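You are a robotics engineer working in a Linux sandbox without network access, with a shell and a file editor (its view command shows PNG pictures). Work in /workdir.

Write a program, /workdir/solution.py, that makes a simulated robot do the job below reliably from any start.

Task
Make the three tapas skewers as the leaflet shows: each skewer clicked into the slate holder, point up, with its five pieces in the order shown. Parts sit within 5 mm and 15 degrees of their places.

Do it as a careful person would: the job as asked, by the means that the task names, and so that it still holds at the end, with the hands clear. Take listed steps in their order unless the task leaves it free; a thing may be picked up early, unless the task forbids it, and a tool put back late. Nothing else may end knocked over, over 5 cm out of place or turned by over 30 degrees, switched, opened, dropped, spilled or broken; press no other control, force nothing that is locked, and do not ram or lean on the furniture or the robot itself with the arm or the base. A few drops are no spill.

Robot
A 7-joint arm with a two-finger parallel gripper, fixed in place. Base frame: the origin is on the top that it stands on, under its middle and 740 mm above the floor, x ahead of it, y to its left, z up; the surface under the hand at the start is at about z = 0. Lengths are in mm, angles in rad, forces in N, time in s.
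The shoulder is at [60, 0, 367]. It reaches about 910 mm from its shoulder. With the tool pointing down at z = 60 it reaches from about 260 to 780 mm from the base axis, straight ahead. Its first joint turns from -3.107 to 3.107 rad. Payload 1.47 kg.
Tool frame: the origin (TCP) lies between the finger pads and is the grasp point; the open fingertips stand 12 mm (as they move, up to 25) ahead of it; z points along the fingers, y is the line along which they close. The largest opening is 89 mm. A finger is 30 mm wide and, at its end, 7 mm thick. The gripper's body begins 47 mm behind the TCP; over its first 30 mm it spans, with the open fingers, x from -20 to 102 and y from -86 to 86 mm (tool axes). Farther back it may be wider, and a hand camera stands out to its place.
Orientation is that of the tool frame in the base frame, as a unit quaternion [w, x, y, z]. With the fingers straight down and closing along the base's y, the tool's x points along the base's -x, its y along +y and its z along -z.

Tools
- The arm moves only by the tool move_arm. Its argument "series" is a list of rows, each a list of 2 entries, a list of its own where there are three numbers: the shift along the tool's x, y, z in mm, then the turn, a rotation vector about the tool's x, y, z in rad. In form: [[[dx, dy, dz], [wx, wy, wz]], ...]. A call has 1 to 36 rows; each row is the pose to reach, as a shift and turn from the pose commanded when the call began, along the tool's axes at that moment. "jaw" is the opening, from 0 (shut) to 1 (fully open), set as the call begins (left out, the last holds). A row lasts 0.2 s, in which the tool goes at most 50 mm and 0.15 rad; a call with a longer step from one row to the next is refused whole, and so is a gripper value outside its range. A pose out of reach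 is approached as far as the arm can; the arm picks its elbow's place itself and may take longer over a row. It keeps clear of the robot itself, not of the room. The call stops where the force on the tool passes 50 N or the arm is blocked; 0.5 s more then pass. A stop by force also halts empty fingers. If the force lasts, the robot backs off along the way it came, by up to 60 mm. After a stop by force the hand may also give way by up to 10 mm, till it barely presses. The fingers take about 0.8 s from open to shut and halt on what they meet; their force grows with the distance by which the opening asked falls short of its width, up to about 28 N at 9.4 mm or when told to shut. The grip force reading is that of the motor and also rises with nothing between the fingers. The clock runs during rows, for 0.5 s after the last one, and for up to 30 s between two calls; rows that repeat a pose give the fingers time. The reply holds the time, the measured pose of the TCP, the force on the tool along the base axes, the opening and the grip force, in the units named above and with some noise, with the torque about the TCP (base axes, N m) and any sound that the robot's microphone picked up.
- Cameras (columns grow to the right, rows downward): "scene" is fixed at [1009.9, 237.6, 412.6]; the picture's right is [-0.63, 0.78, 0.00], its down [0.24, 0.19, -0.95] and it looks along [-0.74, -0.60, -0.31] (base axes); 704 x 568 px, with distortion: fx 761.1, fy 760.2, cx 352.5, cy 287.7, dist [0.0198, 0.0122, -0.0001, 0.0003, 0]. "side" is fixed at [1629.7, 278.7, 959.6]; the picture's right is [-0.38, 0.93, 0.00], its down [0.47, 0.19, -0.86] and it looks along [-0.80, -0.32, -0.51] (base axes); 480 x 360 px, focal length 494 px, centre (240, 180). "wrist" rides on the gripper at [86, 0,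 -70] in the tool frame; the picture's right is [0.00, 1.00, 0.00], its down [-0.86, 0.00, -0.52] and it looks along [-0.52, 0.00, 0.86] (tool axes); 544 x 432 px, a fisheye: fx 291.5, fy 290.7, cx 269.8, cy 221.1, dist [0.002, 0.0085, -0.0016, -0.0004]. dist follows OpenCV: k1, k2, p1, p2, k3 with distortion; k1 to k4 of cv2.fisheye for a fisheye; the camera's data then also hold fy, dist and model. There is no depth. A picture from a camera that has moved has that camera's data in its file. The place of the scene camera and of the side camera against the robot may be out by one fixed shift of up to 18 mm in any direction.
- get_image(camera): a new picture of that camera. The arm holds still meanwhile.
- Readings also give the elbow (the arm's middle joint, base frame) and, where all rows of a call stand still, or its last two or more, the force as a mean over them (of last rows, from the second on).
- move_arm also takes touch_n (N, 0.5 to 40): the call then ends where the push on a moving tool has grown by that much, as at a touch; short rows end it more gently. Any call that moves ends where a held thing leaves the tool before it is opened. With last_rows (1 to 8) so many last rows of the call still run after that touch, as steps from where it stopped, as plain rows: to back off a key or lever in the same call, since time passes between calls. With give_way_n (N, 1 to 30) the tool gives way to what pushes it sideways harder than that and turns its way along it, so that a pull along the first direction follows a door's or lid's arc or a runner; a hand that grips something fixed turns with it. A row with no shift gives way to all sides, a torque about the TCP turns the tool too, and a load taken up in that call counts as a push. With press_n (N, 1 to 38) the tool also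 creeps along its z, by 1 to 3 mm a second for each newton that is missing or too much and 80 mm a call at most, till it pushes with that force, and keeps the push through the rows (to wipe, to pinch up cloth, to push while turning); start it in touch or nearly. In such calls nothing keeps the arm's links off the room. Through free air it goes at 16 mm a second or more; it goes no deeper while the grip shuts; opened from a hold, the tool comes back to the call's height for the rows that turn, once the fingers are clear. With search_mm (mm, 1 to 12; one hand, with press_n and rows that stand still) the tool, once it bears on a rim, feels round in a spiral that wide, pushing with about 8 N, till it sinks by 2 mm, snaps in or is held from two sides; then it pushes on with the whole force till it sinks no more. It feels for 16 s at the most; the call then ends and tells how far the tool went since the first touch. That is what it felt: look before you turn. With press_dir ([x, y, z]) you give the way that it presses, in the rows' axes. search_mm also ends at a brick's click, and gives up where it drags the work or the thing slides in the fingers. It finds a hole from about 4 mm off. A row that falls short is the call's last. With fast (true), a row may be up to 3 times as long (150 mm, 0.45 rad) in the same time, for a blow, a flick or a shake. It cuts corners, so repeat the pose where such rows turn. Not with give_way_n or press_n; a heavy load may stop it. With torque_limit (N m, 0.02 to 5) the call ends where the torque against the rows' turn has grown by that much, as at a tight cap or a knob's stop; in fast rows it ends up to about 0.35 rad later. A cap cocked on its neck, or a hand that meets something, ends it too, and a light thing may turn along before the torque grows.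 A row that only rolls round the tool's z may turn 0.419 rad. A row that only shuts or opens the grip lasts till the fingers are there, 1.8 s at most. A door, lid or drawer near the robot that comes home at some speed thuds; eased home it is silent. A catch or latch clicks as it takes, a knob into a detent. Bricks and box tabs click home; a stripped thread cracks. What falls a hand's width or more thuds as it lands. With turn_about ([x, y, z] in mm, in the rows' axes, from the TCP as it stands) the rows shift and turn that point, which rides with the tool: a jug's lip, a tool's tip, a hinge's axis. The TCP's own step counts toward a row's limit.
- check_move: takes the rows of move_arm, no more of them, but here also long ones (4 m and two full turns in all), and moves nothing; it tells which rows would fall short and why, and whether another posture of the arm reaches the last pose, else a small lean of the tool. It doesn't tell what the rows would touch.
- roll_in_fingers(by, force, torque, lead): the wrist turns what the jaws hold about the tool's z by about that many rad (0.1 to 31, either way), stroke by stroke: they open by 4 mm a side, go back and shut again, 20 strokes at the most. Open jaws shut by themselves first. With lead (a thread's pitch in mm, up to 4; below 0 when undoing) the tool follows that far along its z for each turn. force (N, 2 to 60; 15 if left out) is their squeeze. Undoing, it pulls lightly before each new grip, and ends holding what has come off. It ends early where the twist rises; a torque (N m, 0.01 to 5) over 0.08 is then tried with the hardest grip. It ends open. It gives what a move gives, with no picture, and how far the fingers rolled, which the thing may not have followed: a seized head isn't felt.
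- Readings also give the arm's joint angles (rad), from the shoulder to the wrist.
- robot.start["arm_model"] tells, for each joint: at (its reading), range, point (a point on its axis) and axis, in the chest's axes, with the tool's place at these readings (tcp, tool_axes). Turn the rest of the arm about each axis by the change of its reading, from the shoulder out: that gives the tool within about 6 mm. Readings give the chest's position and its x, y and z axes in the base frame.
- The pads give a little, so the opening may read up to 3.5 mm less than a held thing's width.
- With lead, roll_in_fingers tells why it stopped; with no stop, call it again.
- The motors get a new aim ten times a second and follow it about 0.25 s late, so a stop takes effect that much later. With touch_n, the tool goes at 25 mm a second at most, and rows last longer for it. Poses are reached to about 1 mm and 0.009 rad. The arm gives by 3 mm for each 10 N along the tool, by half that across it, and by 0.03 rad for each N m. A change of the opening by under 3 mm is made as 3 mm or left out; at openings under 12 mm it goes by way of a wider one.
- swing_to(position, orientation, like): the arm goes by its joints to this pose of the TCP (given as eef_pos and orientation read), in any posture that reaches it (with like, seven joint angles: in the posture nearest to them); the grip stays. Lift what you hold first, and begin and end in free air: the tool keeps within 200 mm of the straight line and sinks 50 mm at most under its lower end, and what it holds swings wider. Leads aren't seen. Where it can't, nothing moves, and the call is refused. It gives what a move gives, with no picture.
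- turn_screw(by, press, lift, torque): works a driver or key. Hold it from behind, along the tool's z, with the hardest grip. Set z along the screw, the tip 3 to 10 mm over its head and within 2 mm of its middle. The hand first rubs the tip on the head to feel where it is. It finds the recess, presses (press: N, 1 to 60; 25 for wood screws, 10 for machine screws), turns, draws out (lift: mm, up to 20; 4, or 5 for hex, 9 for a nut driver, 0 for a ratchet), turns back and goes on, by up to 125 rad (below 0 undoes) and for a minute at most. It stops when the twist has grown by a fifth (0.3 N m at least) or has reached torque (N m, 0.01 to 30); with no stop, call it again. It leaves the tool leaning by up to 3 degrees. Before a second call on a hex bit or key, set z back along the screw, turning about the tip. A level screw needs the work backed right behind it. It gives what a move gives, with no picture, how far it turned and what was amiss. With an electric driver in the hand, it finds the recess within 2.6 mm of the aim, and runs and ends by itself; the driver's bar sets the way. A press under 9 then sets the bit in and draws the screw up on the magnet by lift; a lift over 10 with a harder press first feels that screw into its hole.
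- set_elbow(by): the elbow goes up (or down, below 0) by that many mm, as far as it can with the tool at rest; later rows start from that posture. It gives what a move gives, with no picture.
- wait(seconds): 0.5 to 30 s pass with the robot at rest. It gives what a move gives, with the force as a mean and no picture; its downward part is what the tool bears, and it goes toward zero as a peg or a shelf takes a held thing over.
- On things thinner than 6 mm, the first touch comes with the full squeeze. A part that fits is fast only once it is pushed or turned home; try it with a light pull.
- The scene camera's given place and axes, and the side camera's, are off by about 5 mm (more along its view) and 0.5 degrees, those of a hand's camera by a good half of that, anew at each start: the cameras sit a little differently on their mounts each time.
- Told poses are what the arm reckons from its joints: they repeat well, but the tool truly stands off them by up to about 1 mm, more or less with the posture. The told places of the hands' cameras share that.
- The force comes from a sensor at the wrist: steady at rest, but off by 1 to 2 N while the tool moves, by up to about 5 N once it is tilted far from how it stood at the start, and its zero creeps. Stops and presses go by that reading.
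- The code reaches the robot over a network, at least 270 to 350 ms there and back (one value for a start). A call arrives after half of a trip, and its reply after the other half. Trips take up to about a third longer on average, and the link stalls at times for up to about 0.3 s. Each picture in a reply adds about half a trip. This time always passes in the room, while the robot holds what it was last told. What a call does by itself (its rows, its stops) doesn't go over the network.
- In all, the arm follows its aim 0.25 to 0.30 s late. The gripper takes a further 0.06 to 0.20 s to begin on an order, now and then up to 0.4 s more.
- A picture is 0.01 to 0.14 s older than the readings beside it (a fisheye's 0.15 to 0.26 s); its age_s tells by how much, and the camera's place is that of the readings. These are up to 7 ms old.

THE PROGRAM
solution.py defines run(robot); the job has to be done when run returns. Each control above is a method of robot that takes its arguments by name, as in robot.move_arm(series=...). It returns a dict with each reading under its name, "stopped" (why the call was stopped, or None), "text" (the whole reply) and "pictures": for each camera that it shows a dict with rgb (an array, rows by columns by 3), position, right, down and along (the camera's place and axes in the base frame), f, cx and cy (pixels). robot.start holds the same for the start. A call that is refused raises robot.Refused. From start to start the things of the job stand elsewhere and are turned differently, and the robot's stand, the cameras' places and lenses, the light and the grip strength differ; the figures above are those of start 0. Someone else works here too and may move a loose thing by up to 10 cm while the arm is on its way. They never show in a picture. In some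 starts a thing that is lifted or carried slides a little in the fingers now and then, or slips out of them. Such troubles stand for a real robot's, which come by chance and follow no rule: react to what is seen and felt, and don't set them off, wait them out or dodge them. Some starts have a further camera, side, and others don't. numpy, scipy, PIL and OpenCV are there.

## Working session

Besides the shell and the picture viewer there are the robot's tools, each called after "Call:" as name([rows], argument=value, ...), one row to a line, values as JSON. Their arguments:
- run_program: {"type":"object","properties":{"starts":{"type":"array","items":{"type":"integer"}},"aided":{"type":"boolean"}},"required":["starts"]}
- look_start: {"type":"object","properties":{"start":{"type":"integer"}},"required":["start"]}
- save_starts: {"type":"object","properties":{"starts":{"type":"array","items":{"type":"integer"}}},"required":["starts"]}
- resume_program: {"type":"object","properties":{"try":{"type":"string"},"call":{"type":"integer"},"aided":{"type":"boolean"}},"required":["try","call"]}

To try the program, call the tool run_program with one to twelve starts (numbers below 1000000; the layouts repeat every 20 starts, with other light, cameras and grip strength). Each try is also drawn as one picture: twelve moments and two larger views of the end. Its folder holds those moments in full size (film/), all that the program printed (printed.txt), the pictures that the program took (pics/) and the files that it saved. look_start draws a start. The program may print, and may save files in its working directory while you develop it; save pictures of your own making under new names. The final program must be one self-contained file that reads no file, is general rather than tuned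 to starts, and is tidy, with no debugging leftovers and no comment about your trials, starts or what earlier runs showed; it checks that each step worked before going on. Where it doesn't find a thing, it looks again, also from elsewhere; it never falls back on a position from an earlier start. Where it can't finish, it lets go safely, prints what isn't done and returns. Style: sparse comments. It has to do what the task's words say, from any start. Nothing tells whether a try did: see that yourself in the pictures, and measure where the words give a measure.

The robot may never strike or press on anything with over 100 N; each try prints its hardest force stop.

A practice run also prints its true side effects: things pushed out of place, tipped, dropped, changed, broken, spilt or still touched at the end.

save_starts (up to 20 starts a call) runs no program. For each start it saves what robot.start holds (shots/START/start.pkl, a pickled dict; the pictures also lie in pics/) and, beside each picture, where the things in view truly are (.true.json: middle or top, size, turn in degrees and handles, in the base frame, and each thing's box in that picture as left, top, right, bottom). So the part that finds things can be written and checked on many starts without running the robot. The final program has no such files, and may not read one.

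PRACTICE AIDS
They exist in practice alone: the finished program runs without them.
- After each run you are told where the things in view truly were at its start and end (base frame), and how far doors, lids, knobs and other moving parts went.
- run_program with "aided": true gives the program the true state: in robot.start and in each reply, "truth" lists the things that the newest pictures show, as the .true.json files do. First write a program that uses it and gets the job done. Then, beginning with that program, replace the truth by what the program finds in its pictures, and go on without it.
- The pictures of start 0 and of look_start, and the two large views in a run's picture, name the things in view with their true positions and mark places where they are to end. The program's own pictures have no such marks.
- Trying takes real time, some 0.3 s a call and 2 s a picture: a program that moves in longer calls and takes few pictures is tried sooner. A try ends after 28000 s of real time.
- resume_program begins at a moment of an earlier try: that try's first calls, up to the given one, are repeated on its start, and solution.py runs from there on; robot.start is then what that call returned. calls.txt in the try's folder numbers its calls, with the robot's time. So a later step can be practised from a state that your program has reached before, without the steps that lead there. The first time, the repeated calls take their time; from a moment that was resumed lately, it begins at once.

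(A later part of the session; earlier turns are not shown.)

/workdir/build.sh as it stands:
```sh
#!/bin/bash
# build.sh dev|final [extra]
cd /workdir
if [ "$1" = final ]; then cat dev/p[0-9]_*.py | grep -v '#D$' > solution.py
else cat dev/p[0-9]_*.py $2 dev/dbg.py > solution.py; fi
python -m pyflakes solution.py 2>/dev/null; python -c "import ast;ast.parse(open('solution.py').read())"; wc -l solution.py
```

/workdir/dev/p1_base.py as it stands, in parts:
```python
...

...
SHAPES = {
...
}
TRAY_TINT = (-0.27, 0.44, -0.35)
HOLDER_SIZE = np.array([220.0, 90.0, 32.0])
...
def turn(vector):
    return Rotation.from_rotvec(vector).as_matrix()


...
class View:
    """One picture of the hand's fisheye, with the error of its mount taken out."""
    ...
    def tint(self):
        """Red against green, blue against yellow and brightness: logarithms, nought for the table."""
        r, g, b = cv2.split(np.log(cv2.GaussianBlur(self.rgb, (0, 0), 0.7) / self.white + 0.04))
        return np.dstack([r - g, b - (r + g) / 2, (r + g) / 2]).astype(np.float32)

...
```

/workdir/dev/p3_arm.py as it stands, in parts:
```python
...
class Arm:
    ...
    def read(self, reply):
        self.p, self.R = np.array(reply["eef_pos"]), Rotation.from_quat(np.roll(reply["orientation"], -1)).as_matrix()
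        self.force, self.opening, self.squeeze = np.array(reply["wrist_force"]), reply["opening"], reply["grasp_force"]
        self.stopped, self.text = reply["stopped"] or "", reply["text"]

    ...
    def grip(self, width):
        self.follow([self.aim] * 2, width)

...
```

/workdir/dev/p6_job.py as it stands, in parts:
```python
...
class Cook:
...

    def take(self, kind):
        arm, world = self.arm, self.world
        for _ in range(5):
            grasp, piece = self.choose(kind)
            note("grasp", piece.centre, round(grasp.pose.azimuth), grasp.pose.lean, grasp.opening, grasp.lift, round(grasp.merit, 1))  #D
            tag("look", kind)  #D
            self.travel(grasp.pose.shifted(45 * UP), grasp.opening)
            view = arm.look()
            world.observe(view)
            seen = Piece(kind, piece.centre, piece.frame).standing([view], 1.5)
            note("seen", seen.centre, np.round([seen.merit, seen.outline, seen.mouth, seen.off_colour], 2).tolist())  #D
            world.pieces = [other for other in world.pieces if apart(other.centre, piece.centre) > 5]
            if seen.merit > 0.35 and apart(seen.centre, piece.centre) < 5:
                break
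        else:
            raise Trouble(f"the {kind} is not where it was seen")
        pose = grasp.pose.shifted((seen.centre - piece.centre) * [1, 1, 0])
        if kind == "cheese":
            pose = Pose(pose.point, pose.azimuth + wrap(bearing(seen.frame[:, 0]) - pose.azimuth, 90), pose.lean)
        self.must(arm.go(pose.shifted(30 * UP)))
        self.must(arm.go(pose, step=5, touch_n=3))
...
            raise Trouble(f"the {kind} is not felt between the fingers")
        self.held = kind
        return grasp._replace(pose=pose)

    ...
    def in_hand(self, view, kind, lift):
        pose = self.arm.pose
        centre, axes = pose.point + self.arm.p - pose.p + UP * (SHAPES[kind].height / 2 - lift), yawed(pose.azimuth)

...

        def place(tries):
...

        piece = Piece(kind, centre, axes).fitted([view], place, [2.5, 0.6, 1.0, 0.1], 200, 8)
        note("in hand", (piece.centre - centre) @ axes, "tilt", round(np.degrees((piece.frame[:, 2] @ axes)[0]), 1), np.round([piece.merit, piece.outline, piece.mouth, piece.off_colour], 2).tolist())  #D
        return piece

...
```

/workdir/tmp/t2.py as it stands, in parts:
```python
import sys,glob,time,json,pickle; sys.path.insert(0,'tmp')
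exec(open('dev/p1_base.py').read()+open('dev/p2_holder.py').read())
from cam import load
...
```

View /workdir/tmp/a.png

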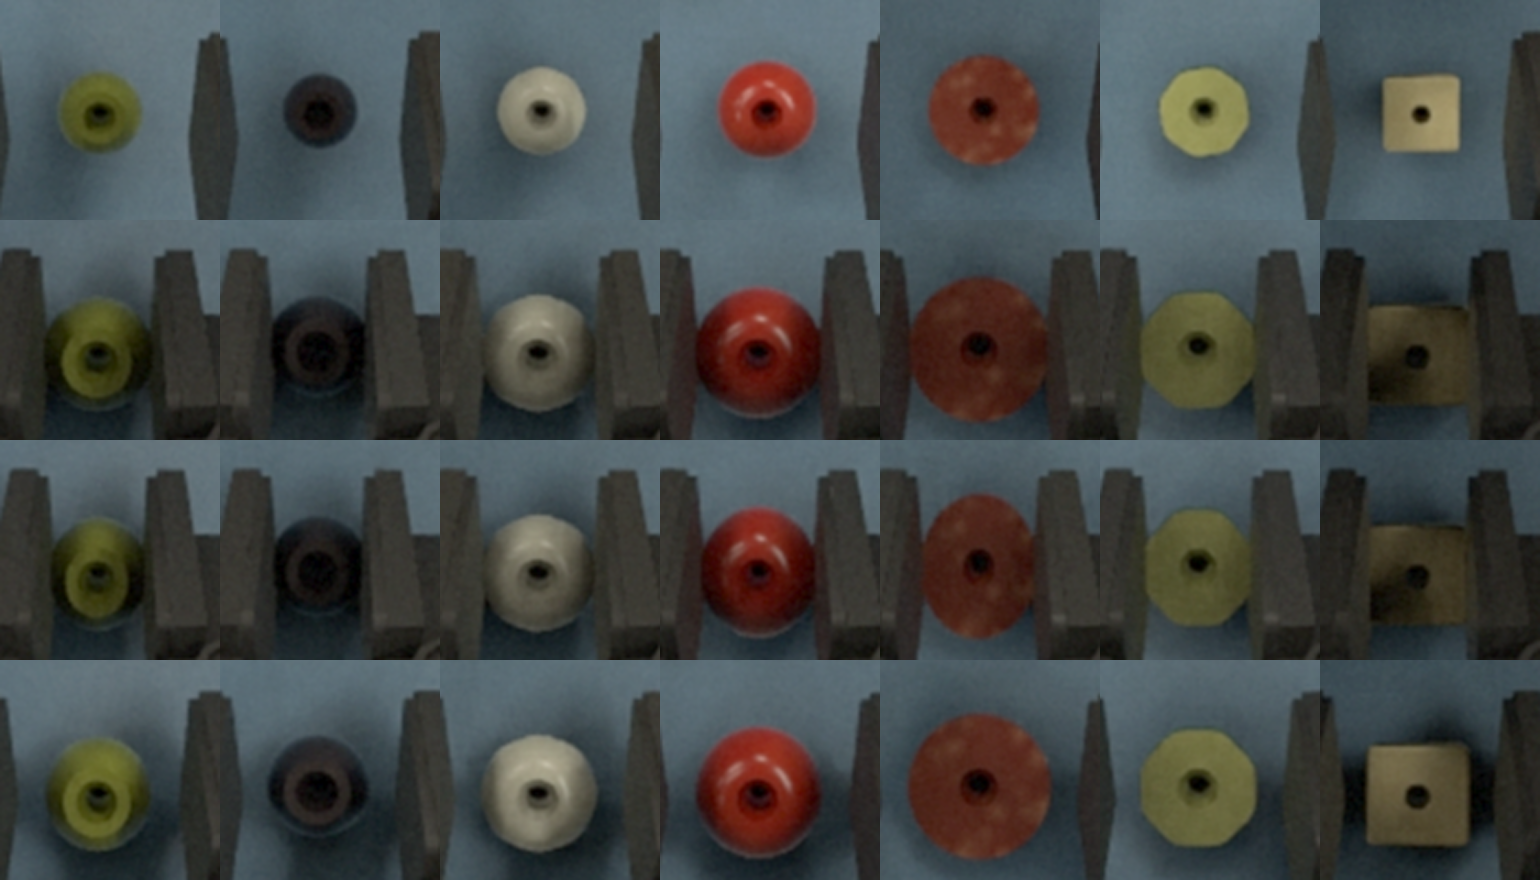

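```bash
cd /workdir && python - <<'E'
import re
s=open('dev/p1_base.py').read()
a=s.index('# Colours are tints'); b=s.index('TRAY_TINT')
s=s[:a]+'''# end: radius of the flat end; grip: the opening to ask for about 5 N; colours: see View.tint.
Shape = namedtuple("Shape", "radius height end bore grip colours")
SHAPES = {
    "green olive": Shape(11.0, 26.0, 5.5, 3.8, 19.4, [(-0.11, -0.66, -0.52)]),
    "black olive": Shape(10.0, 22.0, 5.0, 3.8, 16.8, [(-0.09, 0.22, -1.7), (-0.1, 0.25, -1.1)]),
    "onion": Shape(11.8, 20.0, 6.3, 3.8, 21.4, [(-0.01, 0.03, 0.05)]),
    "tomato": Shape(13.1, 24.0, 5.5, 4.0, 23.1, [(1.2, -0.72, -0.65)]),
    "chorizo": Shape(15.0, 12.0, 14.8, 3.4, 24.2, [(0.72, -0.45, -0.75)]),
    "gherkin": Shape(12.0, 16.0, 11.8, 3.4, 20.8, [(-0.04, -0.41, -0.1), (-0.4, -0.3, -1.2)]),
    "cheese": Shape(10.0, 16.0, 9.9, 2.8, 17.7, [(0.06, -0.25, 0.05)]),
    "handle": Shape(6.0, 40.0, 5.9, 1.6, 0.0, [(0.27, -0.45, -0.3)]),
}
'''+s[b:]
open('dev/p1_base.py','w').write(s)
s=open('dev/p6_job.py').read()
s=s.replace("GENTLE_GRIP = 3.8, 6.5\n","").replace("        self.grips = {kind: 2 * shape.radius - 2.4 for kind, shape in SHAPES.items()}\n","")
a=s.index('    def squeeze(self'); b=s.index('    def take(self')
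s=s[:a]+s[b:]
s=s.replace("        if not self.squeeze(kind):\n","        arm.grip(piece.shape.grip)\n        if arm.squeeze < 1.0:\n")
s=s.replace('''        def place(tries):
            return centre + tries[:, :3] @ axes.T, axes @ turn(np.outer(tries[:, 3], [0, 1, 0]))
''','''        squashed = axes * [1, np.clip(self.arm.opening / 2 / SHAPES[kind].radius, 0.8, 1), 1]

        def place(tries):
            return centre + tries[:, :3] @ axes.T, squashed @ turn(np.outer(tries[:, 3], [0, 1, 0]))
''')
open('dev/p6_job.py','w').write(s)
E
./build.sh dev
```

```text
1087 solution.py
```

Call:
run_program(starts=[0,9,5], aided=true)

```text
start 0: the program ran to its end; ended at 97 s after 49 calls; force stops 0; side effects: none; picture: runs/010_start0/film.png
truly, at the start (base frame, mm): slate skewer holder middle [275.0, -280.0, 16.0], turned 180.0 degrees; gherkin chunk middle [148.0, -392.0, 8.0], turned 160.0 degrees; pearl onion middle [471.0, -172.0, 14.0], turned 180.0 degrees; cherry tomato middle [63.0, -345.0, 16.0], turned 139.0 degrees; black olive middle [473.0, -235.0, 15.0], turned 180.0 degrees; green olive middle [269.0, -397.0, 13.0], turned 99.0 degrees; chorizo slice middle [77.0, -245.0, 10.0], turned 180.0 degrees; cheese cube middle [71.0, -180.0, 12.0], turned 180.0 degrees; green olive middle [545.0, -300.0, 17.0], turned -163.0 degrees; cheese cube middle [3.0, -180.0, 12.0], turned -163.0 degrees; cherry tomato middle [10.0, -380.0, 16.0], turned -163.0 degrees; chorizo slice middle [9.0, -245.0, 10.0], turned -163.0 degrees; pearl onion middle [539.0, -172.0, 14.0], turned -163.0 degrees; gherkin chunk middle [11.0, -315.0, 12.0], turned -163.0 degrees; green olive middle [609.0, -300.0, 17.0], turned -146.0 degrees; black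 olive middle [547.0, -235.0, 15.0], turned -163.0 degrees
truly, at the end (base frame, mm): slate skewer holder middle [275.0, -280.0, 16.0], turned 180.0 degrees; gherkin chunk middle [148.0, -392.0, 8.0], turned 160.0 degrees; pearl onion middle [471.0, -172.0, 14.0], turned 180.0 degrees; cherry tomato middle [63.0, -345.0, 16.0], turned 139.0 degrees; black olive middle [473.0, -235.0, 15.0], turned 180.0 degrees; green olive middle [269.0, -397.0, 13.0], turned 99.0 degrees; chorizo slice middle [77.0, -245.0, 10.0], turned 180.0 degrees; cheese cube middle [71.0, -180.0, 12.0], turned 180.0 degrees; green olive middle [545.0, -300.0, 17.0], turned -163.0 degrees; cheese cube middle [3.0, -180.0, 12.0], turned -163.0 degrees; cherry tomato middle [10.0, -380.0, 16.0], turned -163.0 degrees; chorizo slice middle [9.0, -245.0, 10.0], turned -163.0 degrees; pearl onion middle [539.0, -172.0, 14.0], turned -163.0 degrees; gherkin chunk middle [11.0, -315.0, 12.0], turned -163.0 degrees; green olive middle [609.0, -300.0, 17.0], turned -146.0 degrees; black olive middle [547.0, -235.0, 15.0], turned -163.0 degrees
Not done: the skewer did not click in

start 9: the program ran to its end; ended at 551 s after 252 calls; force stops 0; side effects: bd chorizo0 broken; picture: runs/010_start9/film.png
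truly, at the start (base frame, mm): slate skewer holder middle [175.0, -330.0, 16.0], turned 180.0 degrees; gherkin chunk middle [19.0, -467.0, 12.0], turned 19.0 degrees; pearl onion middle [371.0, -222.0, 14.0], turned 180.0 degrees; cherry tomato middle [198.0, -453.0, 12.0], turned 5.0 degrees; black olive middle [373.0, -285.0, 15.0], turned 180.0 degrees; green olive middle [375.0, -350.0, 17.0], turned 180.0 degrees; chorizo slice middle [-23.0, -295.0, 10.0], turned 180.0 degrees; cheese cube middle [-29.0, -230.0, 12.0], turned 180.0 degrees; green olive middle [445.0, -350.0, 17.0], turned -163.0 degrees; cheese cube middle [-97.0, -230.0, 12.0], turned -163.0 degrees; cherry tomato middle [-90.0, -430.0, 16.0], turned -163.0 degrees; chorizo slice middle [-91.0, -295.0, 10.0], turned -163.0 degrees; pearl onion middle [439.0, -222.0, 14.0], turned -163.0 degrees; gherkin chunk middle [-89.0, -365.0, 12.0], turned -163.0 degrees; green olive middle [509.0, -350.0, 17.0], turned -146.0 degrees; black olive middle [447.0, -285.0, 15.0], turned -163.0 degrees
truly, at the end (base frame, mm): slate skewer holder middle [175.0, -330.0, 16.0], turned 180.0 degrees; gherkin chunk middle [105.0, -329.0, 94.0], turned 142.0 degrees; pearl onion middle [244.0, -330.0, 80.0], turned -179.0 degrees; cherry tomato middle [174.0, -330.0, 136.0], turned -112.0 degrees; black olive middle [104.0, -329.0, 139.0], turned 180.0 degrees; green olive middle [174.0, -331.0, 95.0], turned -180.0 degrees; chorizo slice middle [174.0, -329.0, 60.0], turned -112.0 degrees; cheese cube middle [175.0, -330.0, 74.0], turned -90.0 degrees; green olive middle [104.0, -330.0, 115.0], turned -158.0 degrees; cheese cube middle [175.0, -330.0, 116.0], turned -90.0 degrees; cherry tomato middle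 [245.0, -331.0, 102.0], turned -158.0 degrees; chorizo slice middle [105.0, -329.0, 60.0], turned -80.0 degrees; pearl onion middle [104.0, -331.0, 76.0], turned -158.0 degrees; gherkin chunk middle [245.0, -329.0, 62.0], turned -119.0 degrees; green olive middle [244.0, -330.0, 149.0], turned -149.0 degrees; black olive middle [245.0, -331.0, 125.0], turned -171.0 degrees

start 5: the program ran to its end; ended at 141 s after 70 calls; force stops 0; side effects: none; picture: runs/010_start5/film.png
truly, at the start (base frame, mm): slate skewer holder middle [275.0, -280.0, 16.0], turned -180.0 degrees; gherkin chunk middle [266.0, -409.0, 8.0], turned -128.0 degrees; pearl onion middle [471.0, -172.0, 14.0], turned -180.0 degrees; cherry tomato middle [162.0, -387.0, 12.0], turned -18.0 degrees; black olive middle [473.0, -235.0, 15.0], turned -180.0 degrees; green olive middle [332.0, -408.0, 13.0], turned 161.0 degrees; chorizo slice middle [77.0, -245.0, 10.0], turned 180.0 degrees; cheese cube middle [71.0, -180.0, 12.0], turned 180.0 degrees; green olive middle [545.0, -300.0, 17.0], turned -163.0 degrees; cheese cube middle [3.0, -180.0, 12.0], turned -163.0 degrees; cherry tomato middle [10.0, -380.0, 16.0], turned -163.0 degrees; chorizo slice middle [9.0, -245.0, 10.0], turned -163.0 degrees; pearl onion middle [539.0, -172.0, 14.0], turned -163.0 degrees; gherkin chunk middle [11.0, -315.0, 12.0], turned -163.0 degrees; green olive middle [609.0, -300.0, 17.0], turned -146.0 degrees; black olive middle [547.0, -235.0, 15.0], turned -163.0 degrees
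truly, at the end (base frame, mm): slate skewer holder middle [275.0, -280.0, 16.0], turned -180.0 degrees; gherkin chunk middle [266.0, -409.0, 8.0], turned -128.0 degrees; pearl onion middle [471.0, -172.0, 14.0], turned 180.0 degrees; cherry tomato middle [162.0, -387.0, 12.0], turned -18.0 degrees; black olive middle [473.0, -235.0, 15.0], turned 180.0 degrees; green olive middle [332.0, -408.0, 13.0], turned 161.0 degrees; chorizo slice middle [77.0, -245.0, 10.0], turned -180.0 degrees; cheese cube middle [71.0, -180.0, 12.0], turned -180.0 degrees; green olive middle [545.0, -300.0, 17.0], turned -163.0 degrees; cheese cube middle [3.0, -180.0, 12.0], turned -163.0 degrees; cherry tomato middle [10.0, -380.0, 16.0], turned -163.0 degrees; chorizo slice middle [9.0, -245.0, 10.0], turned -163.0 degrees; pearl onion middle [539.0, -172.0, 14.0], turned -163.0 degrees; gherkin chunk middle [91.0, -293.0, 12.0], turned -165.0 degrees; green olive middle [609.0, -300.0, 17.0], turned -146.0 degrees; black olive middle [547.0, -235.0, 15.0], turned -163.0 degrees
Not done: the gherkin is not felt between the fingers
```

```bash
cd /workdir && ls && ls runs && wc -l dev/* && cat dev/p1_base.py
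```

```text
build.sh
dev
pics
runs
shots
solution.py
start0
tmp
002_start0
003_start0
004_start0
004_start10
005_start0
006_start0
007_start3
007_start9
008_start0
009_start7
010_start0
010_start5
010_start9
   56 dev/dbg.py
   19 dev/e1.py
   20 dev/e2.py
   16 dev/e3.py
   21 dev/e4.py
   28 dev/e5.py
   35 dev/e6.py
   25 dev/e7.py
   36 dev/kin.py
   38 dev/lib0.py
   40 dev/lib1.py
  252 dev/p1_base.py
   86 dev/p2_holder.py
  121 dev/p3_arm.py
  105 dev/p4_pieces.py
  178 dev/p5_world.py
  289 dev/p6_job.py
 1365 total
"""Three tapas skewers: click the skewers into the slate holder, then thread them layer by layer.

The hand leans, camera on top, so that the camera looks down the bore of the held piece
and the skewer passes between the hand's body and the camera.
"""
import itertools
from collections import namedtuple
from functools import cached_property

import cv2
import numpy as np
from scipy.optimize import least_squares
from scipy.spatial.transform import Rotation

RECIPES = {
    "red": ["gherkin", "onion", "tomato", "black olive", "green olive"],
    "yellow": ["chorizo", "cheese", "green olive", "cheese", "tomato"],
    "white": ["chorizo", "onion", "gherkin", "green olive", "black olive"],
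}

# end: radius of the flat end; grip: the opening to ask for about 5 N; colours: see View.tint.
Shape = namedtuple("Shape", "radius height end bore grip colours")
SHAPES = {
    "green olive": Shape(11.0, 26.0, 5.5, 3.8, 19.4, [(-0.11, -0.66, -0.52)]),
    "black olive": Shape(10.0, 22.0, 5.0, 3.8, 16.8, [(-0.09, 0.22, -1.7), (-0.1, 0.25, -1.1)]),
    "onion": Shape(11.8, 20.0, 6.3, 3.8, 21.4, [(-0.01, 0.03, 0.05)]),
    "tomato": Shape(13.1, 24.0, 5.5, 4.0, 23.1, [(1.2, -0.72, -0.65)]),
    "chorizo": Shape(15.0, 12.0, 14.8, 3.4, 24.2, [(0.72, -0.45, -0.75)]),
    "gherkin": Shape(12.0, 16.0, 11.8, 3.4, 20.8, [(-0.04, -0.41, -0.1), (-0.4, -0.3, -1.2)]),
    "cheese": Shape(10.0, 16.0, 9.9, 2.8, 17.7, [(0.06, -0.25, 0.05)]),
    "handle": Shape(6.0, 40.0, 5.9, 1.6, 0.0, [(0.27, -0.45, -0.3)]),
}
TRAY_TINT = (-0.27, 0.44, -0.35)
HOLDER_SIZE = np.array([220.0, 90.0, 32.0])
HOLE_PITCH, DOT_OFFSET, DOT_RADIUS = 70.0, 30.0, 6.0
HANDLE_LENGTH, SHAFT_LENGTH, SEAT_DEPTH = 40.0, 122.0, 18.0
TRAY_FLOOR, TRAY_RIM, SOCKET_TOP = 4.0, 10.0, 18.0

UP = np.array([0.0, 0.0, 1.0])
FULL_OPENING, FINGERTIP, LEAN = 89.0, 25.0, 38.0


class Trouble(Exception):
    pass


def unit(v):
    return v / np.linalg.norm(v, axis=-1, keepdims=True)


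def turn(vector):
    return Rotation.from_rotvec(vector).as_matrix()


def angle_between(a, b):
    return Rotation.from_matrix(a.T @ b).magnitude()


def heading(degrees):
    angle = np.radians(degrees)
    return np.stack([np.cos(angle), np.sin(angle), 0 * angle], axis=-1)


def bearing(v):
    return np.degrees(np.arctan2(v[1], v[0]))


def wrap(degrees, period=360.0):
    return (degrees + period / 2) % period - period / 2


def yawed(degrees):
    return turn(np.multiply.outer(np.radians(degrees), UP))


def apart(a, b):
    return np.linalg.norm((a - b)[..., :2], axis=-1)


def attitude(azimuth, lean):
    """Tool axes with the camera toward the azimuth and the body leaning away from it."""
    h, s, c = heading(azimuth), np.sin(np.radians(lean)), np.cos(np.radians(lean))
    x, z = c * h + s * UP, s * h - c * UP
    return np.column_stack([x, np.cross(z, x), z])


def lattice(low, high, step):
    ticks = [np.linspace(a, b, int(np.ceil((b - a) / step)) + 1) for a, b in zip(low, high)]
    return np.stack(np.meshgrid(*ticks), axis=-1).reshape(-1, len(ticks))


def climb(score, start, spread, count=60, rounds=6):
    """Cross-entropy search for the parameters with the highest score."""
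    random = np.random.default_rng(0)
    best, spread = np.array(start, float), np.array(spread, float)
    for _ in range(rounds):
        tries = best + spread * random.standard_normal((count, len(best)))
        tries[0] = best
        values = score(tries)
        best = tries[values.argmax()]
        elite = tries[np.argsort(-values)[:max(count // 8, 5)]]
        spread = 0.25 * spread + 0.6 * np.sqrt(((elite - best) ** 2).mean(axis=0))
    return best, values.max()


def hand_boxes(opening):
    """Corners (low, high) of the hand's parts in the tool frame, for y >= 0; fingers first."""
    w, tip = opening / 2, FINGERTIP - 13 * (opening / FULL_OPENING) ** 3
    return np.array([
        [(-15, w, tip - 42), (15, w + 7, tip)],
        [(-12, w, tip - 60), (12, w + 13, tip - 14)],
        [(-15, w, -50), (15, w + 30, tip - 42)],
        [(-15, w, -90), (15, 53 + 0.74 * w, -32)],
        [(-24, 0, -90), (28, 52, -47)],
        [(-38, 0, -160), (38, 52, -85)],
        [(-56, 0, -140), (-24, 20, -83)],
        [(-50, 0, -330), (50, 50, -160)],
        [(38, 0, -140), (90, 10, -108)],
        [(74, 0, -108), (113, 16, -66)],
    ], float)


class View:
    """One picture of the hand's fisheye, with the error of its mount taken out."""

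    def __init__(self, picture, p, R, opening, mount, white=None):
        self.rgb = picture["rgb"].astype(np.float32)
        self.focal = np.array([picture["f"], picture["fy"]])
        self.centre = np.array([picture["cx"], picture["cy"]])
        self.dist = picture["dist"]
        self.told = (np.array(picture["position"]),
                     np.column_stack([picture["right"], picture["down"], picture["along"]]))
        self.p, self.R, self.opening, self.white = p, R, opening, white
        self.remount(mount)

    def remount(self, mount):
        position, axes = self.told
        self.eye = position + axes @ mount[3:]
        self.axes = axes @ turn(mount[:3])

    def stretch(self, angle):
        a2, k = angle * angle, self.dist
        return 1 + a2 * (k[0] + a2 * (k[1] + a2 * (k[2] + a2 * k[3])))

    def project(self, points):
        q = (points - self.eye) @ self.axes
        r = np.hypot(q[..., 0], q[..., 1]) + 1e-9
        angle = np.minimum(np.arctan2(r, q[..., 2]), 1.6)
        return q[..., :2] * (angle * self.stretch(angle) / r)[..., None] * self.focal + self.centre

    def on_level(self, point, z):
        """Where the line of sight through the point meets the level z."""
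        return self.eye + (point - self.eye) * (z - self.eye[2]) / (point[2] - self.eye[2])

    @cached_property
    def tint(self):
        """Red against green, blue against yellow and brightness: logarithms, nought for the table."""
        r, g, b = cv2.split(np.log(cv2.GaussianBlur(self.rgb, (0, 0), 0.7) / self.white + 0.04))
        return np.dstack([r - g, b - (r + g) / 2, (r + g) / 2]).astype(np.float32)

    @cached_property
    def slopes(self):
        weighted = np.dstack([self.tint[..., :2], np.exp(self.tint[..., 2] / 2) * 1.6])
        return [cv2.Sobel(weighted, -1, *order, scale=1 / 8) for order in ((1, 0), (0, 1))]

    @cached_property
    def free(self):
        """1 where the picture shows the room, 0 on the hand and outside the image circle."""
        mask = np.zeros(self.rgb.shape[:2], np.float32)
        cv2.circle(mask, self.centre.astype(int), int(1.08 * self.focal[0]), 1, -1)
        for side, (low, high) in itertools.product((1, -1), hand_boxes(self.opening)[:5]):
            self.cover(mask, self.p + (lattice(low, high, 20) * [1, side, 1]) @ self.R.T)
        return mask

    def cover(self, mask, points):
        cv2.fillConvexPoly(mask, cv2.convexHull(self.project(points).round().astype(np.int32)), 0)

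    def at(self, image, points):
        return sample(image, self.project(points))


def sample(image, pixels):
    grid = pixels.reshape(-1, pixels.shape[-2] if pixels.ndim > 1 else 1, 2).astype(np.float32)
    values = cv2.remap(image, grid[..., 0], grid[..., 1], cv2.INTER_LINEAR)
    return values.reshape(pixels.shape[:-1] + image.shape[2:])


def level_grid(centre, reach, step):
    """Points of a level square round the centre; rows run along y, columns along x."""
    t = np.arange(-reach, reach + step / 2, step)
    x, y = np.meshgrid(t, t)
    return centre + np.dstack([x, y, np.zeros_like(x)])


def ring_mean(image, inner, outer):
    n = int(outer + 1)
    r = np.hypot(*np.mgrid[-n:n + 1, -n:n + 1])
    kernel = np.clip(outer + 0.5 - r, 0, 1) * np.clip(r - inner + 0.5, 0, 1)
    return cv2.filter2D(image, -1, kernel / kernel.sum())


def peaks(score, least, spacing):
    top = cv2.dilate(score, np.ones((2 * spacing + 1,) * 2, np.uint8))
    found = np.argwhere((score >= top) & (score > least))
    return [tuple(i) for i in found[np.argsort(-score[tuple(found.T)])]]


def unlike(tints, colour):
    """Distance from a colour in units of its usual scatter."""
    noise = 0.04 + 0.03 * colour[2] ** 2
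    spread = np.float32([noise + 0.14 * abs(colour[0]), noise + 0.02 + 0.18 * abs(colour[1]), 0.35])
    return np.linalg.norm((tints - np.float32(colour)) / spread, axis=-1)


class Kinematics:
    def __init__(self, start):
        model, chest = start["arm_model"], np.array(start["chest position"])
        self.at = np.array(model["at"])
        self.low, self.high = np.array(model["range"]).T
        self.points = np.array(model["point"]) + chest
        self.axes = unit(np.array(model["axis"]))
        self.tcp = np.array(model["tcp"]) + chest
        self.tool = Rotation.from_matrix(np.array(model["tool_axes"]).T).as_matrix()
        self.foot = self.points[0] * [1, 1, 0]

    def forward(self, q):
        R, t, points, axes = np.eye(3), np.zeros(3), [], []
        for point, axis, step in zip(self.points, self.axes, turn(self.axes * (q - self.at)[:, None])):
            points.append(R @ point + t)
            axes.append(R @ axis)
            t = t + R @ (point - step @ point)
            R = R @ step
        return R @ self.tcp + t, R @ self.tool, np.array(points), np.array(axes)

    def margin(self, q):
        """Distance in rad from the joint limits, the stretched elbow and the flat wrist."""
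        return min((q - self.low).min(), (self.high - q).min(), q[3] - 0.45, q[5] - 0.1)

    def posture(self, p, R):
        """An elbow-up posture for the pose, swivelled off the joint limits, and its margin."""
        facing = bearing(p - 200 * R[:, 2] - self.foot)
        roll = wrap(facing - bearing(np.cross(UP, R[:, 1])) + 40) - 40
        q = np.array([np.radians(facing), 0.3, 0.0, 2.0, 0.0, 1.0, np.clip(np.radians(roll), -2.7, 2.7)])
        for i in range(30):
            at, tool, points, axes = self.forward(q)
            error = np.append((p - at) / 300, Rotation.from_matrix(R @ tool.T).as_rotvec())
            J = np.vstack([np.cross(axes, at - points).T / 300, axes.T])
            inverse = J.T @ np.linalg.inv(J @ J.T + 1e-3 * np.eye(6))
            relief = (np.maximum(self.low + 0.4 - q, 0) - np.maximum(q - self.high + 0.4, 0)) * (i < 22)
            step = inverse @ error + 2 * (relief - inverse @ J @ relief)
            q = q + step * min(1.0, 0.4 / (np.abs(step).max() + 1e-9))
        return q, self.margin(q) if np.linalg.norm(error) < 3e-3 else -1.0
```

```bash
cd /workdir && cat dev/p2_holder.py dev/p3_arm.py
```

```text
def on_slate(view, dots):
    """Whether the holder that goes with the dots would be dark nearly all over."""
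    holder = Holder.from_dots(dots)
    top = holder.top + lattice((-100, -36, 0), (100, 18, 0), 10) @ yawed(holder.yaw).T
    return np.percentile(view.at(view.rgb, top)[:, 1], 75) < 0.7 * view.at(view.rgb, dots[2])[1]


def find_dots(view):
    """Rough places of the holder's red, yellow and white dots, or None."""
    step = 1.5
    grid = level_grid(np.append(view.eye[:2], HOLDER_SIZE[2]), 450, step)
    top = view.at(view.rgb, grid) + 4
    spot, around = ring_mean(top, -1, 4 / step), ring_mean(top, 9 / step, 13 / step)
    contrast = np.log(spot[..., 0] / around.max(axis=2))
    kinds = {"red": [], "yellow": [], "white": []}
    for i in peaks(contrast, 0.35, 6)[:200]:
        r, g, b = spot[i]
        kind = "red" if r > 1.35 * g else "yellow" if g > 1.5 * b else "white"
        kinds[kind].append((grid[i], contrast[i]))
    best, best_score = None, 0.0
    for (red, a), (yellow, b) in itertools.product(kinds["red"], kinds["yellow"]):
        if abs(np.linalg.norm(red - yellow) - HOLE_PITCH) < 5:
            for white, c in kinds["white"]:
                dots = np.array([red, yellow, white])
                if np.linalg.norm(red + white - 2 * yellow) < 6 and min(a, b, c) > best_score and on_slate(view, dots):
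                    best, best_score = dots, min(a, b, c)
    return best


def dot_place(view, guess):
    """The middle of the dot near the guess, or None if it isn't seen whole."""
    step = 0.33
    grid = level_grid(guess, 15, step)
    red = cv2.GaussianBlur(view.at(view.rgb, grid)[..., 0], (0, 0), 1.0)
    slate, bright = np.percentile(red, [35, 96])
    _, _, stats, centres = cv2.connectedComponentsWithStats((red > (slate + bright) / 2).astype(np.uint8))
    for (x, y, w, h, area), centre in zip(stats[1:], centres[1:]):
        round_enough = np.abs(np.array([w, h, 2 * np.sqrt(area / np.pi)]) * step - 2 * DOT_RADIUS).max() < 1.8
        if round_enough and bright > 1.4 * slate and min(x, y) > 0 and max(x + w, y + h) < len(red):
            return grid[0, 0] + np.append(centre * step, 0)
    return None


class Holder:
    """Middle of the slate's top and its yaw; its x runs from the white dot to the red one."""

    def __init__(self, top, yaw):
        self.top, self.yaw = top, yaw

    @classmethod
    def from_dots(cls, dots):
        yaw = bearing(dots[0] - dots[2])
        return cls(dots.mean(axis=0) - DOT_OFFSET * heading(yaw + 90), yaw)

    def place(self, x, y=0.0, z=0.0):
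        return self.top + yawed(self.yaw) @ [x, y, z]

    def hole(self, index):
        return self.place((1 - index) * HOLE_PITCH)

    def dots(self):
        return np.array([self.place((1 - index) * HOLE_PITCH, DOT_OFFSET) for index in range(3)])


def calibrate(views, holder):
    """The camera's mount error and the holder, from the dots in views from several sides."""
    seen = [(view, i, dot_place(view, dot)) for view in views for i, dot in enumerate(holder.dots())]
    seen = [(view, i, view.project(place)) for view, i, place in seen if place is not None]
    if len(seen) < 9:
        raise Trouble("the holder's dots are not seen well enough")

    def misfit(x):
        dots = Holder(x[6:9], x[9]).dots()
        for view in views:
            view.remount(x[:6])
        errors = [view.project(dots[i]) - pixel for view, i, pixel in seen]
        priors = [x[:3] / 0.005, x[3:6] / 3.0, [(x[8] - HOLDER_SIZE[2]) / 1.0]]
        return np.concatenate(errors + [0.3 * np.concatenate(priors)])

    fit = least_squares(misfit, np.concatenate([np.zeros(6), holder.top, [holder.yaw]]),
                        x_scale=[0.003] * 3 + [1.0] * 7, loss="soft_l1")
    if np.abs(misfit(fit.x)).max() > 3:
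        raise Trouble("the views of the holder disagree")
    return fit.x[:6], Holder(fit.x[6:9], fit.x[9])


class Pose:
    """The hand by its pinch point (level with the pads' lowest corner), azimuth and lean."""

    def __init__(self, point, azimuth, lean=LEAN):
        self.point, self.azimuth, self.lean = np.array(point, float), azimuth, lean
        self.R = attitude(azimuth, lean)
        x = -13 * np.clip(lean / LEAN, -1, 1)
        self.p = self.point - self.R @ [x, 0, FINGERTIP] + UP * (15 - abs(x)) * abs(self.R[2, 0])

    def at(self, z):
        return Pose([*self.point[:2], z], self.azimuth, self.lean)

    def shifted(self, by):
        return Pose(self.point + by, self.azimuth, self.lean)

    def toward(self, goal, step):
        by, azimuth, lean = goal.point - self.point, goal.azimuth - self.azimuth, goal.lean - self.lean
        n = int(np.ceil(max(np.linalg.norm(by) / step, np.hypot(azimuth, lean) / 7.0, 1e-6)))
        return [Pose(self.point + by * t, self.azimuth + azimuth * t, self.lean + lean * t)
                for t in np.arange(1, n + 1) / n]


def clearance(poses, opening, cloud):
    """Least gap between the hand and the obstacles; at the fingers a gap counts threefold."""
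    boxes = hand_boxes(opening)
    middle, half, weight = boxes.mean(axis=1), np.diff(boxes, axis=1)[:, 0] / 2, np.ones(len(boxes))
    weight[:2] = 3
    least = 50.0
    for pose in poses:
        local = (cloud[:, :3] - pose.p) @ pose.R
        local[:, 1] = np.abs(local[:, 1])
        near = (local[:, 1] < 125) & (np.abs(local[:, 0] - 28) < 125) & (local[:, 2] < 55)
        gaps = np.linalg.norm(np.maximum(np.abs(local[near, None] - middle) - half, 0), axis=2) - cloud[near, 3:]
        lowest = pose.p[2] + middle @ pose.R[2] - half @ np.abs(pose.R[2])
        least = min(least, (gaps * weight).min(initial=least), lowest[2:].min() - TRAY_FLOOR)
        if least <= 0:
            break
    return least


class Arm:
    def __init__(self, robot):
        self.robot, self.model, self.pose = robot, Kinematics(robot.start), None
        self.mount, self.white = np.zeros(6), None
        self.read(robot.start)
        self.aim = self.p, self.R

    def read(self, reply):
        self.p, self.R = np.array(reply["eef_pos"]), Rotation.from_quat(np.roll(reply["orientation"], -1)).as_matrix()
        self.force, self.opening, self.squeeze = np.array(reply["wrist_force"]), reply["opening"], reply["grasp_force"]
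        self.stopped, self.text = reply["stopped"] or "", reply["text"]

    def rows(self, frames):
        p, R = self.aim
        return [[(R.T @ (to - p)).tolist(), Rotation.from_matrix(R.T @ axes).as_rotvec().tolist()]
                for to, axes in frames]

    def follow(self, frames, width=None, **options):
        """Runs the frames; the aim is mostly kept by dead reckoning, which is steadier than the readings."""
        if width is not None:
            options["jaw"] = float(np.clip(width / FULL_OPENING, 0, 1))
        for i in range(0, len(frames), 36):
            part = frames[i:i + 36]
            self.read(self.robot.move_arm(series=self.rows(part), **options))
            p, R = part[-1]
            off = max(np.linalg.norm(self.p - p), 130 * angle_between(self.R, R))
            if self.stopped or off > 4:
                self.aim = self.p, self.R
                return False
            gain = 0.2 if off < 1.2 else 0.6
            self.aim = p + gain * (self.p - p), R @ turn(gain * Rotation.from_matrix(R.T @ self.R).as_rotvec())
        return True

    def go(self, *goals, step=40.0, **options):
        poses = [self.pose]
        for goal in goals:
            poses += poses[-1].toward(goal, step)
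        arrived = self.follow([(pose.p, pose.R) for pose in poses[1:] + poses[-1:]], **options)
        near = min(poses, key=lambda pose: np.linalg.norm(pose.p - self.p) + 200 * angle_between(pose.R, self.R))
        self.pose = poses[-1] if arrived else near.shifted(self.p - near.p)
        return arrived

    def rise(self, z, **options):
        """Straight up from wherever the tool is."""
        n = int(np.ceil(max(z - self.p[2], 1) / 40))
        p, R = self.aim
        return self.follow([(p + UP * max(z - p[2], 0) * k / n, R) for k in range(1, n + 1)], **options)

    def grip(self, width):
        self.follow([self.aim] * 2, width)

    def press(self, force, rows, **options):
        """Pushes straight down."""
        self.read(self.robot.move_arm(series=self.rows([self.aim] * rows), press_n=force,
                                      press_dir=(-self.aim[1][2]).tolist(), **options))
        self.aim, self.pose = (self.p, self.R), self.pose.shifted(self.p - self.pose.p)

    def swing(self, pose):
        q, _ = self.model.posture(pose.p, pose.R)
        orientation = np.roll(Rotation.from_matrix(pose.R).as_quat(), 1)
        self.read(self.robot.swing_to(position=pose.p.tolist(), orientation=orientation.tolist(), like=q.tolist()))
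        arrived = not self.stopped and np.linalg.norm(self.p - pose.p) < 4
        self.aim, self.pose = ((pose.p, pose.R), pose) if arrived else ((self.p, self.R), None)
        return arrived

    def ease(self, *poses):
        return min(self.model.posture(pose.p, pose.R)[1] for pose in poses)

    def facing(self, point):
        return bearing(point - self.model.foot)

    def unwound(self, point, azimuth):
        """The azimuth, counted so that the wrist need not pass its stop."""
        middle = self.facing(point) + 40
        return middle + wrap(azimuth - middle)

    def look(self):
        picture = self.robot.get_image(camera="wrist")["pictures"]["wrist"]
        return View(picture, self.p, self.R, self.opening, self.mount, self.white)
```

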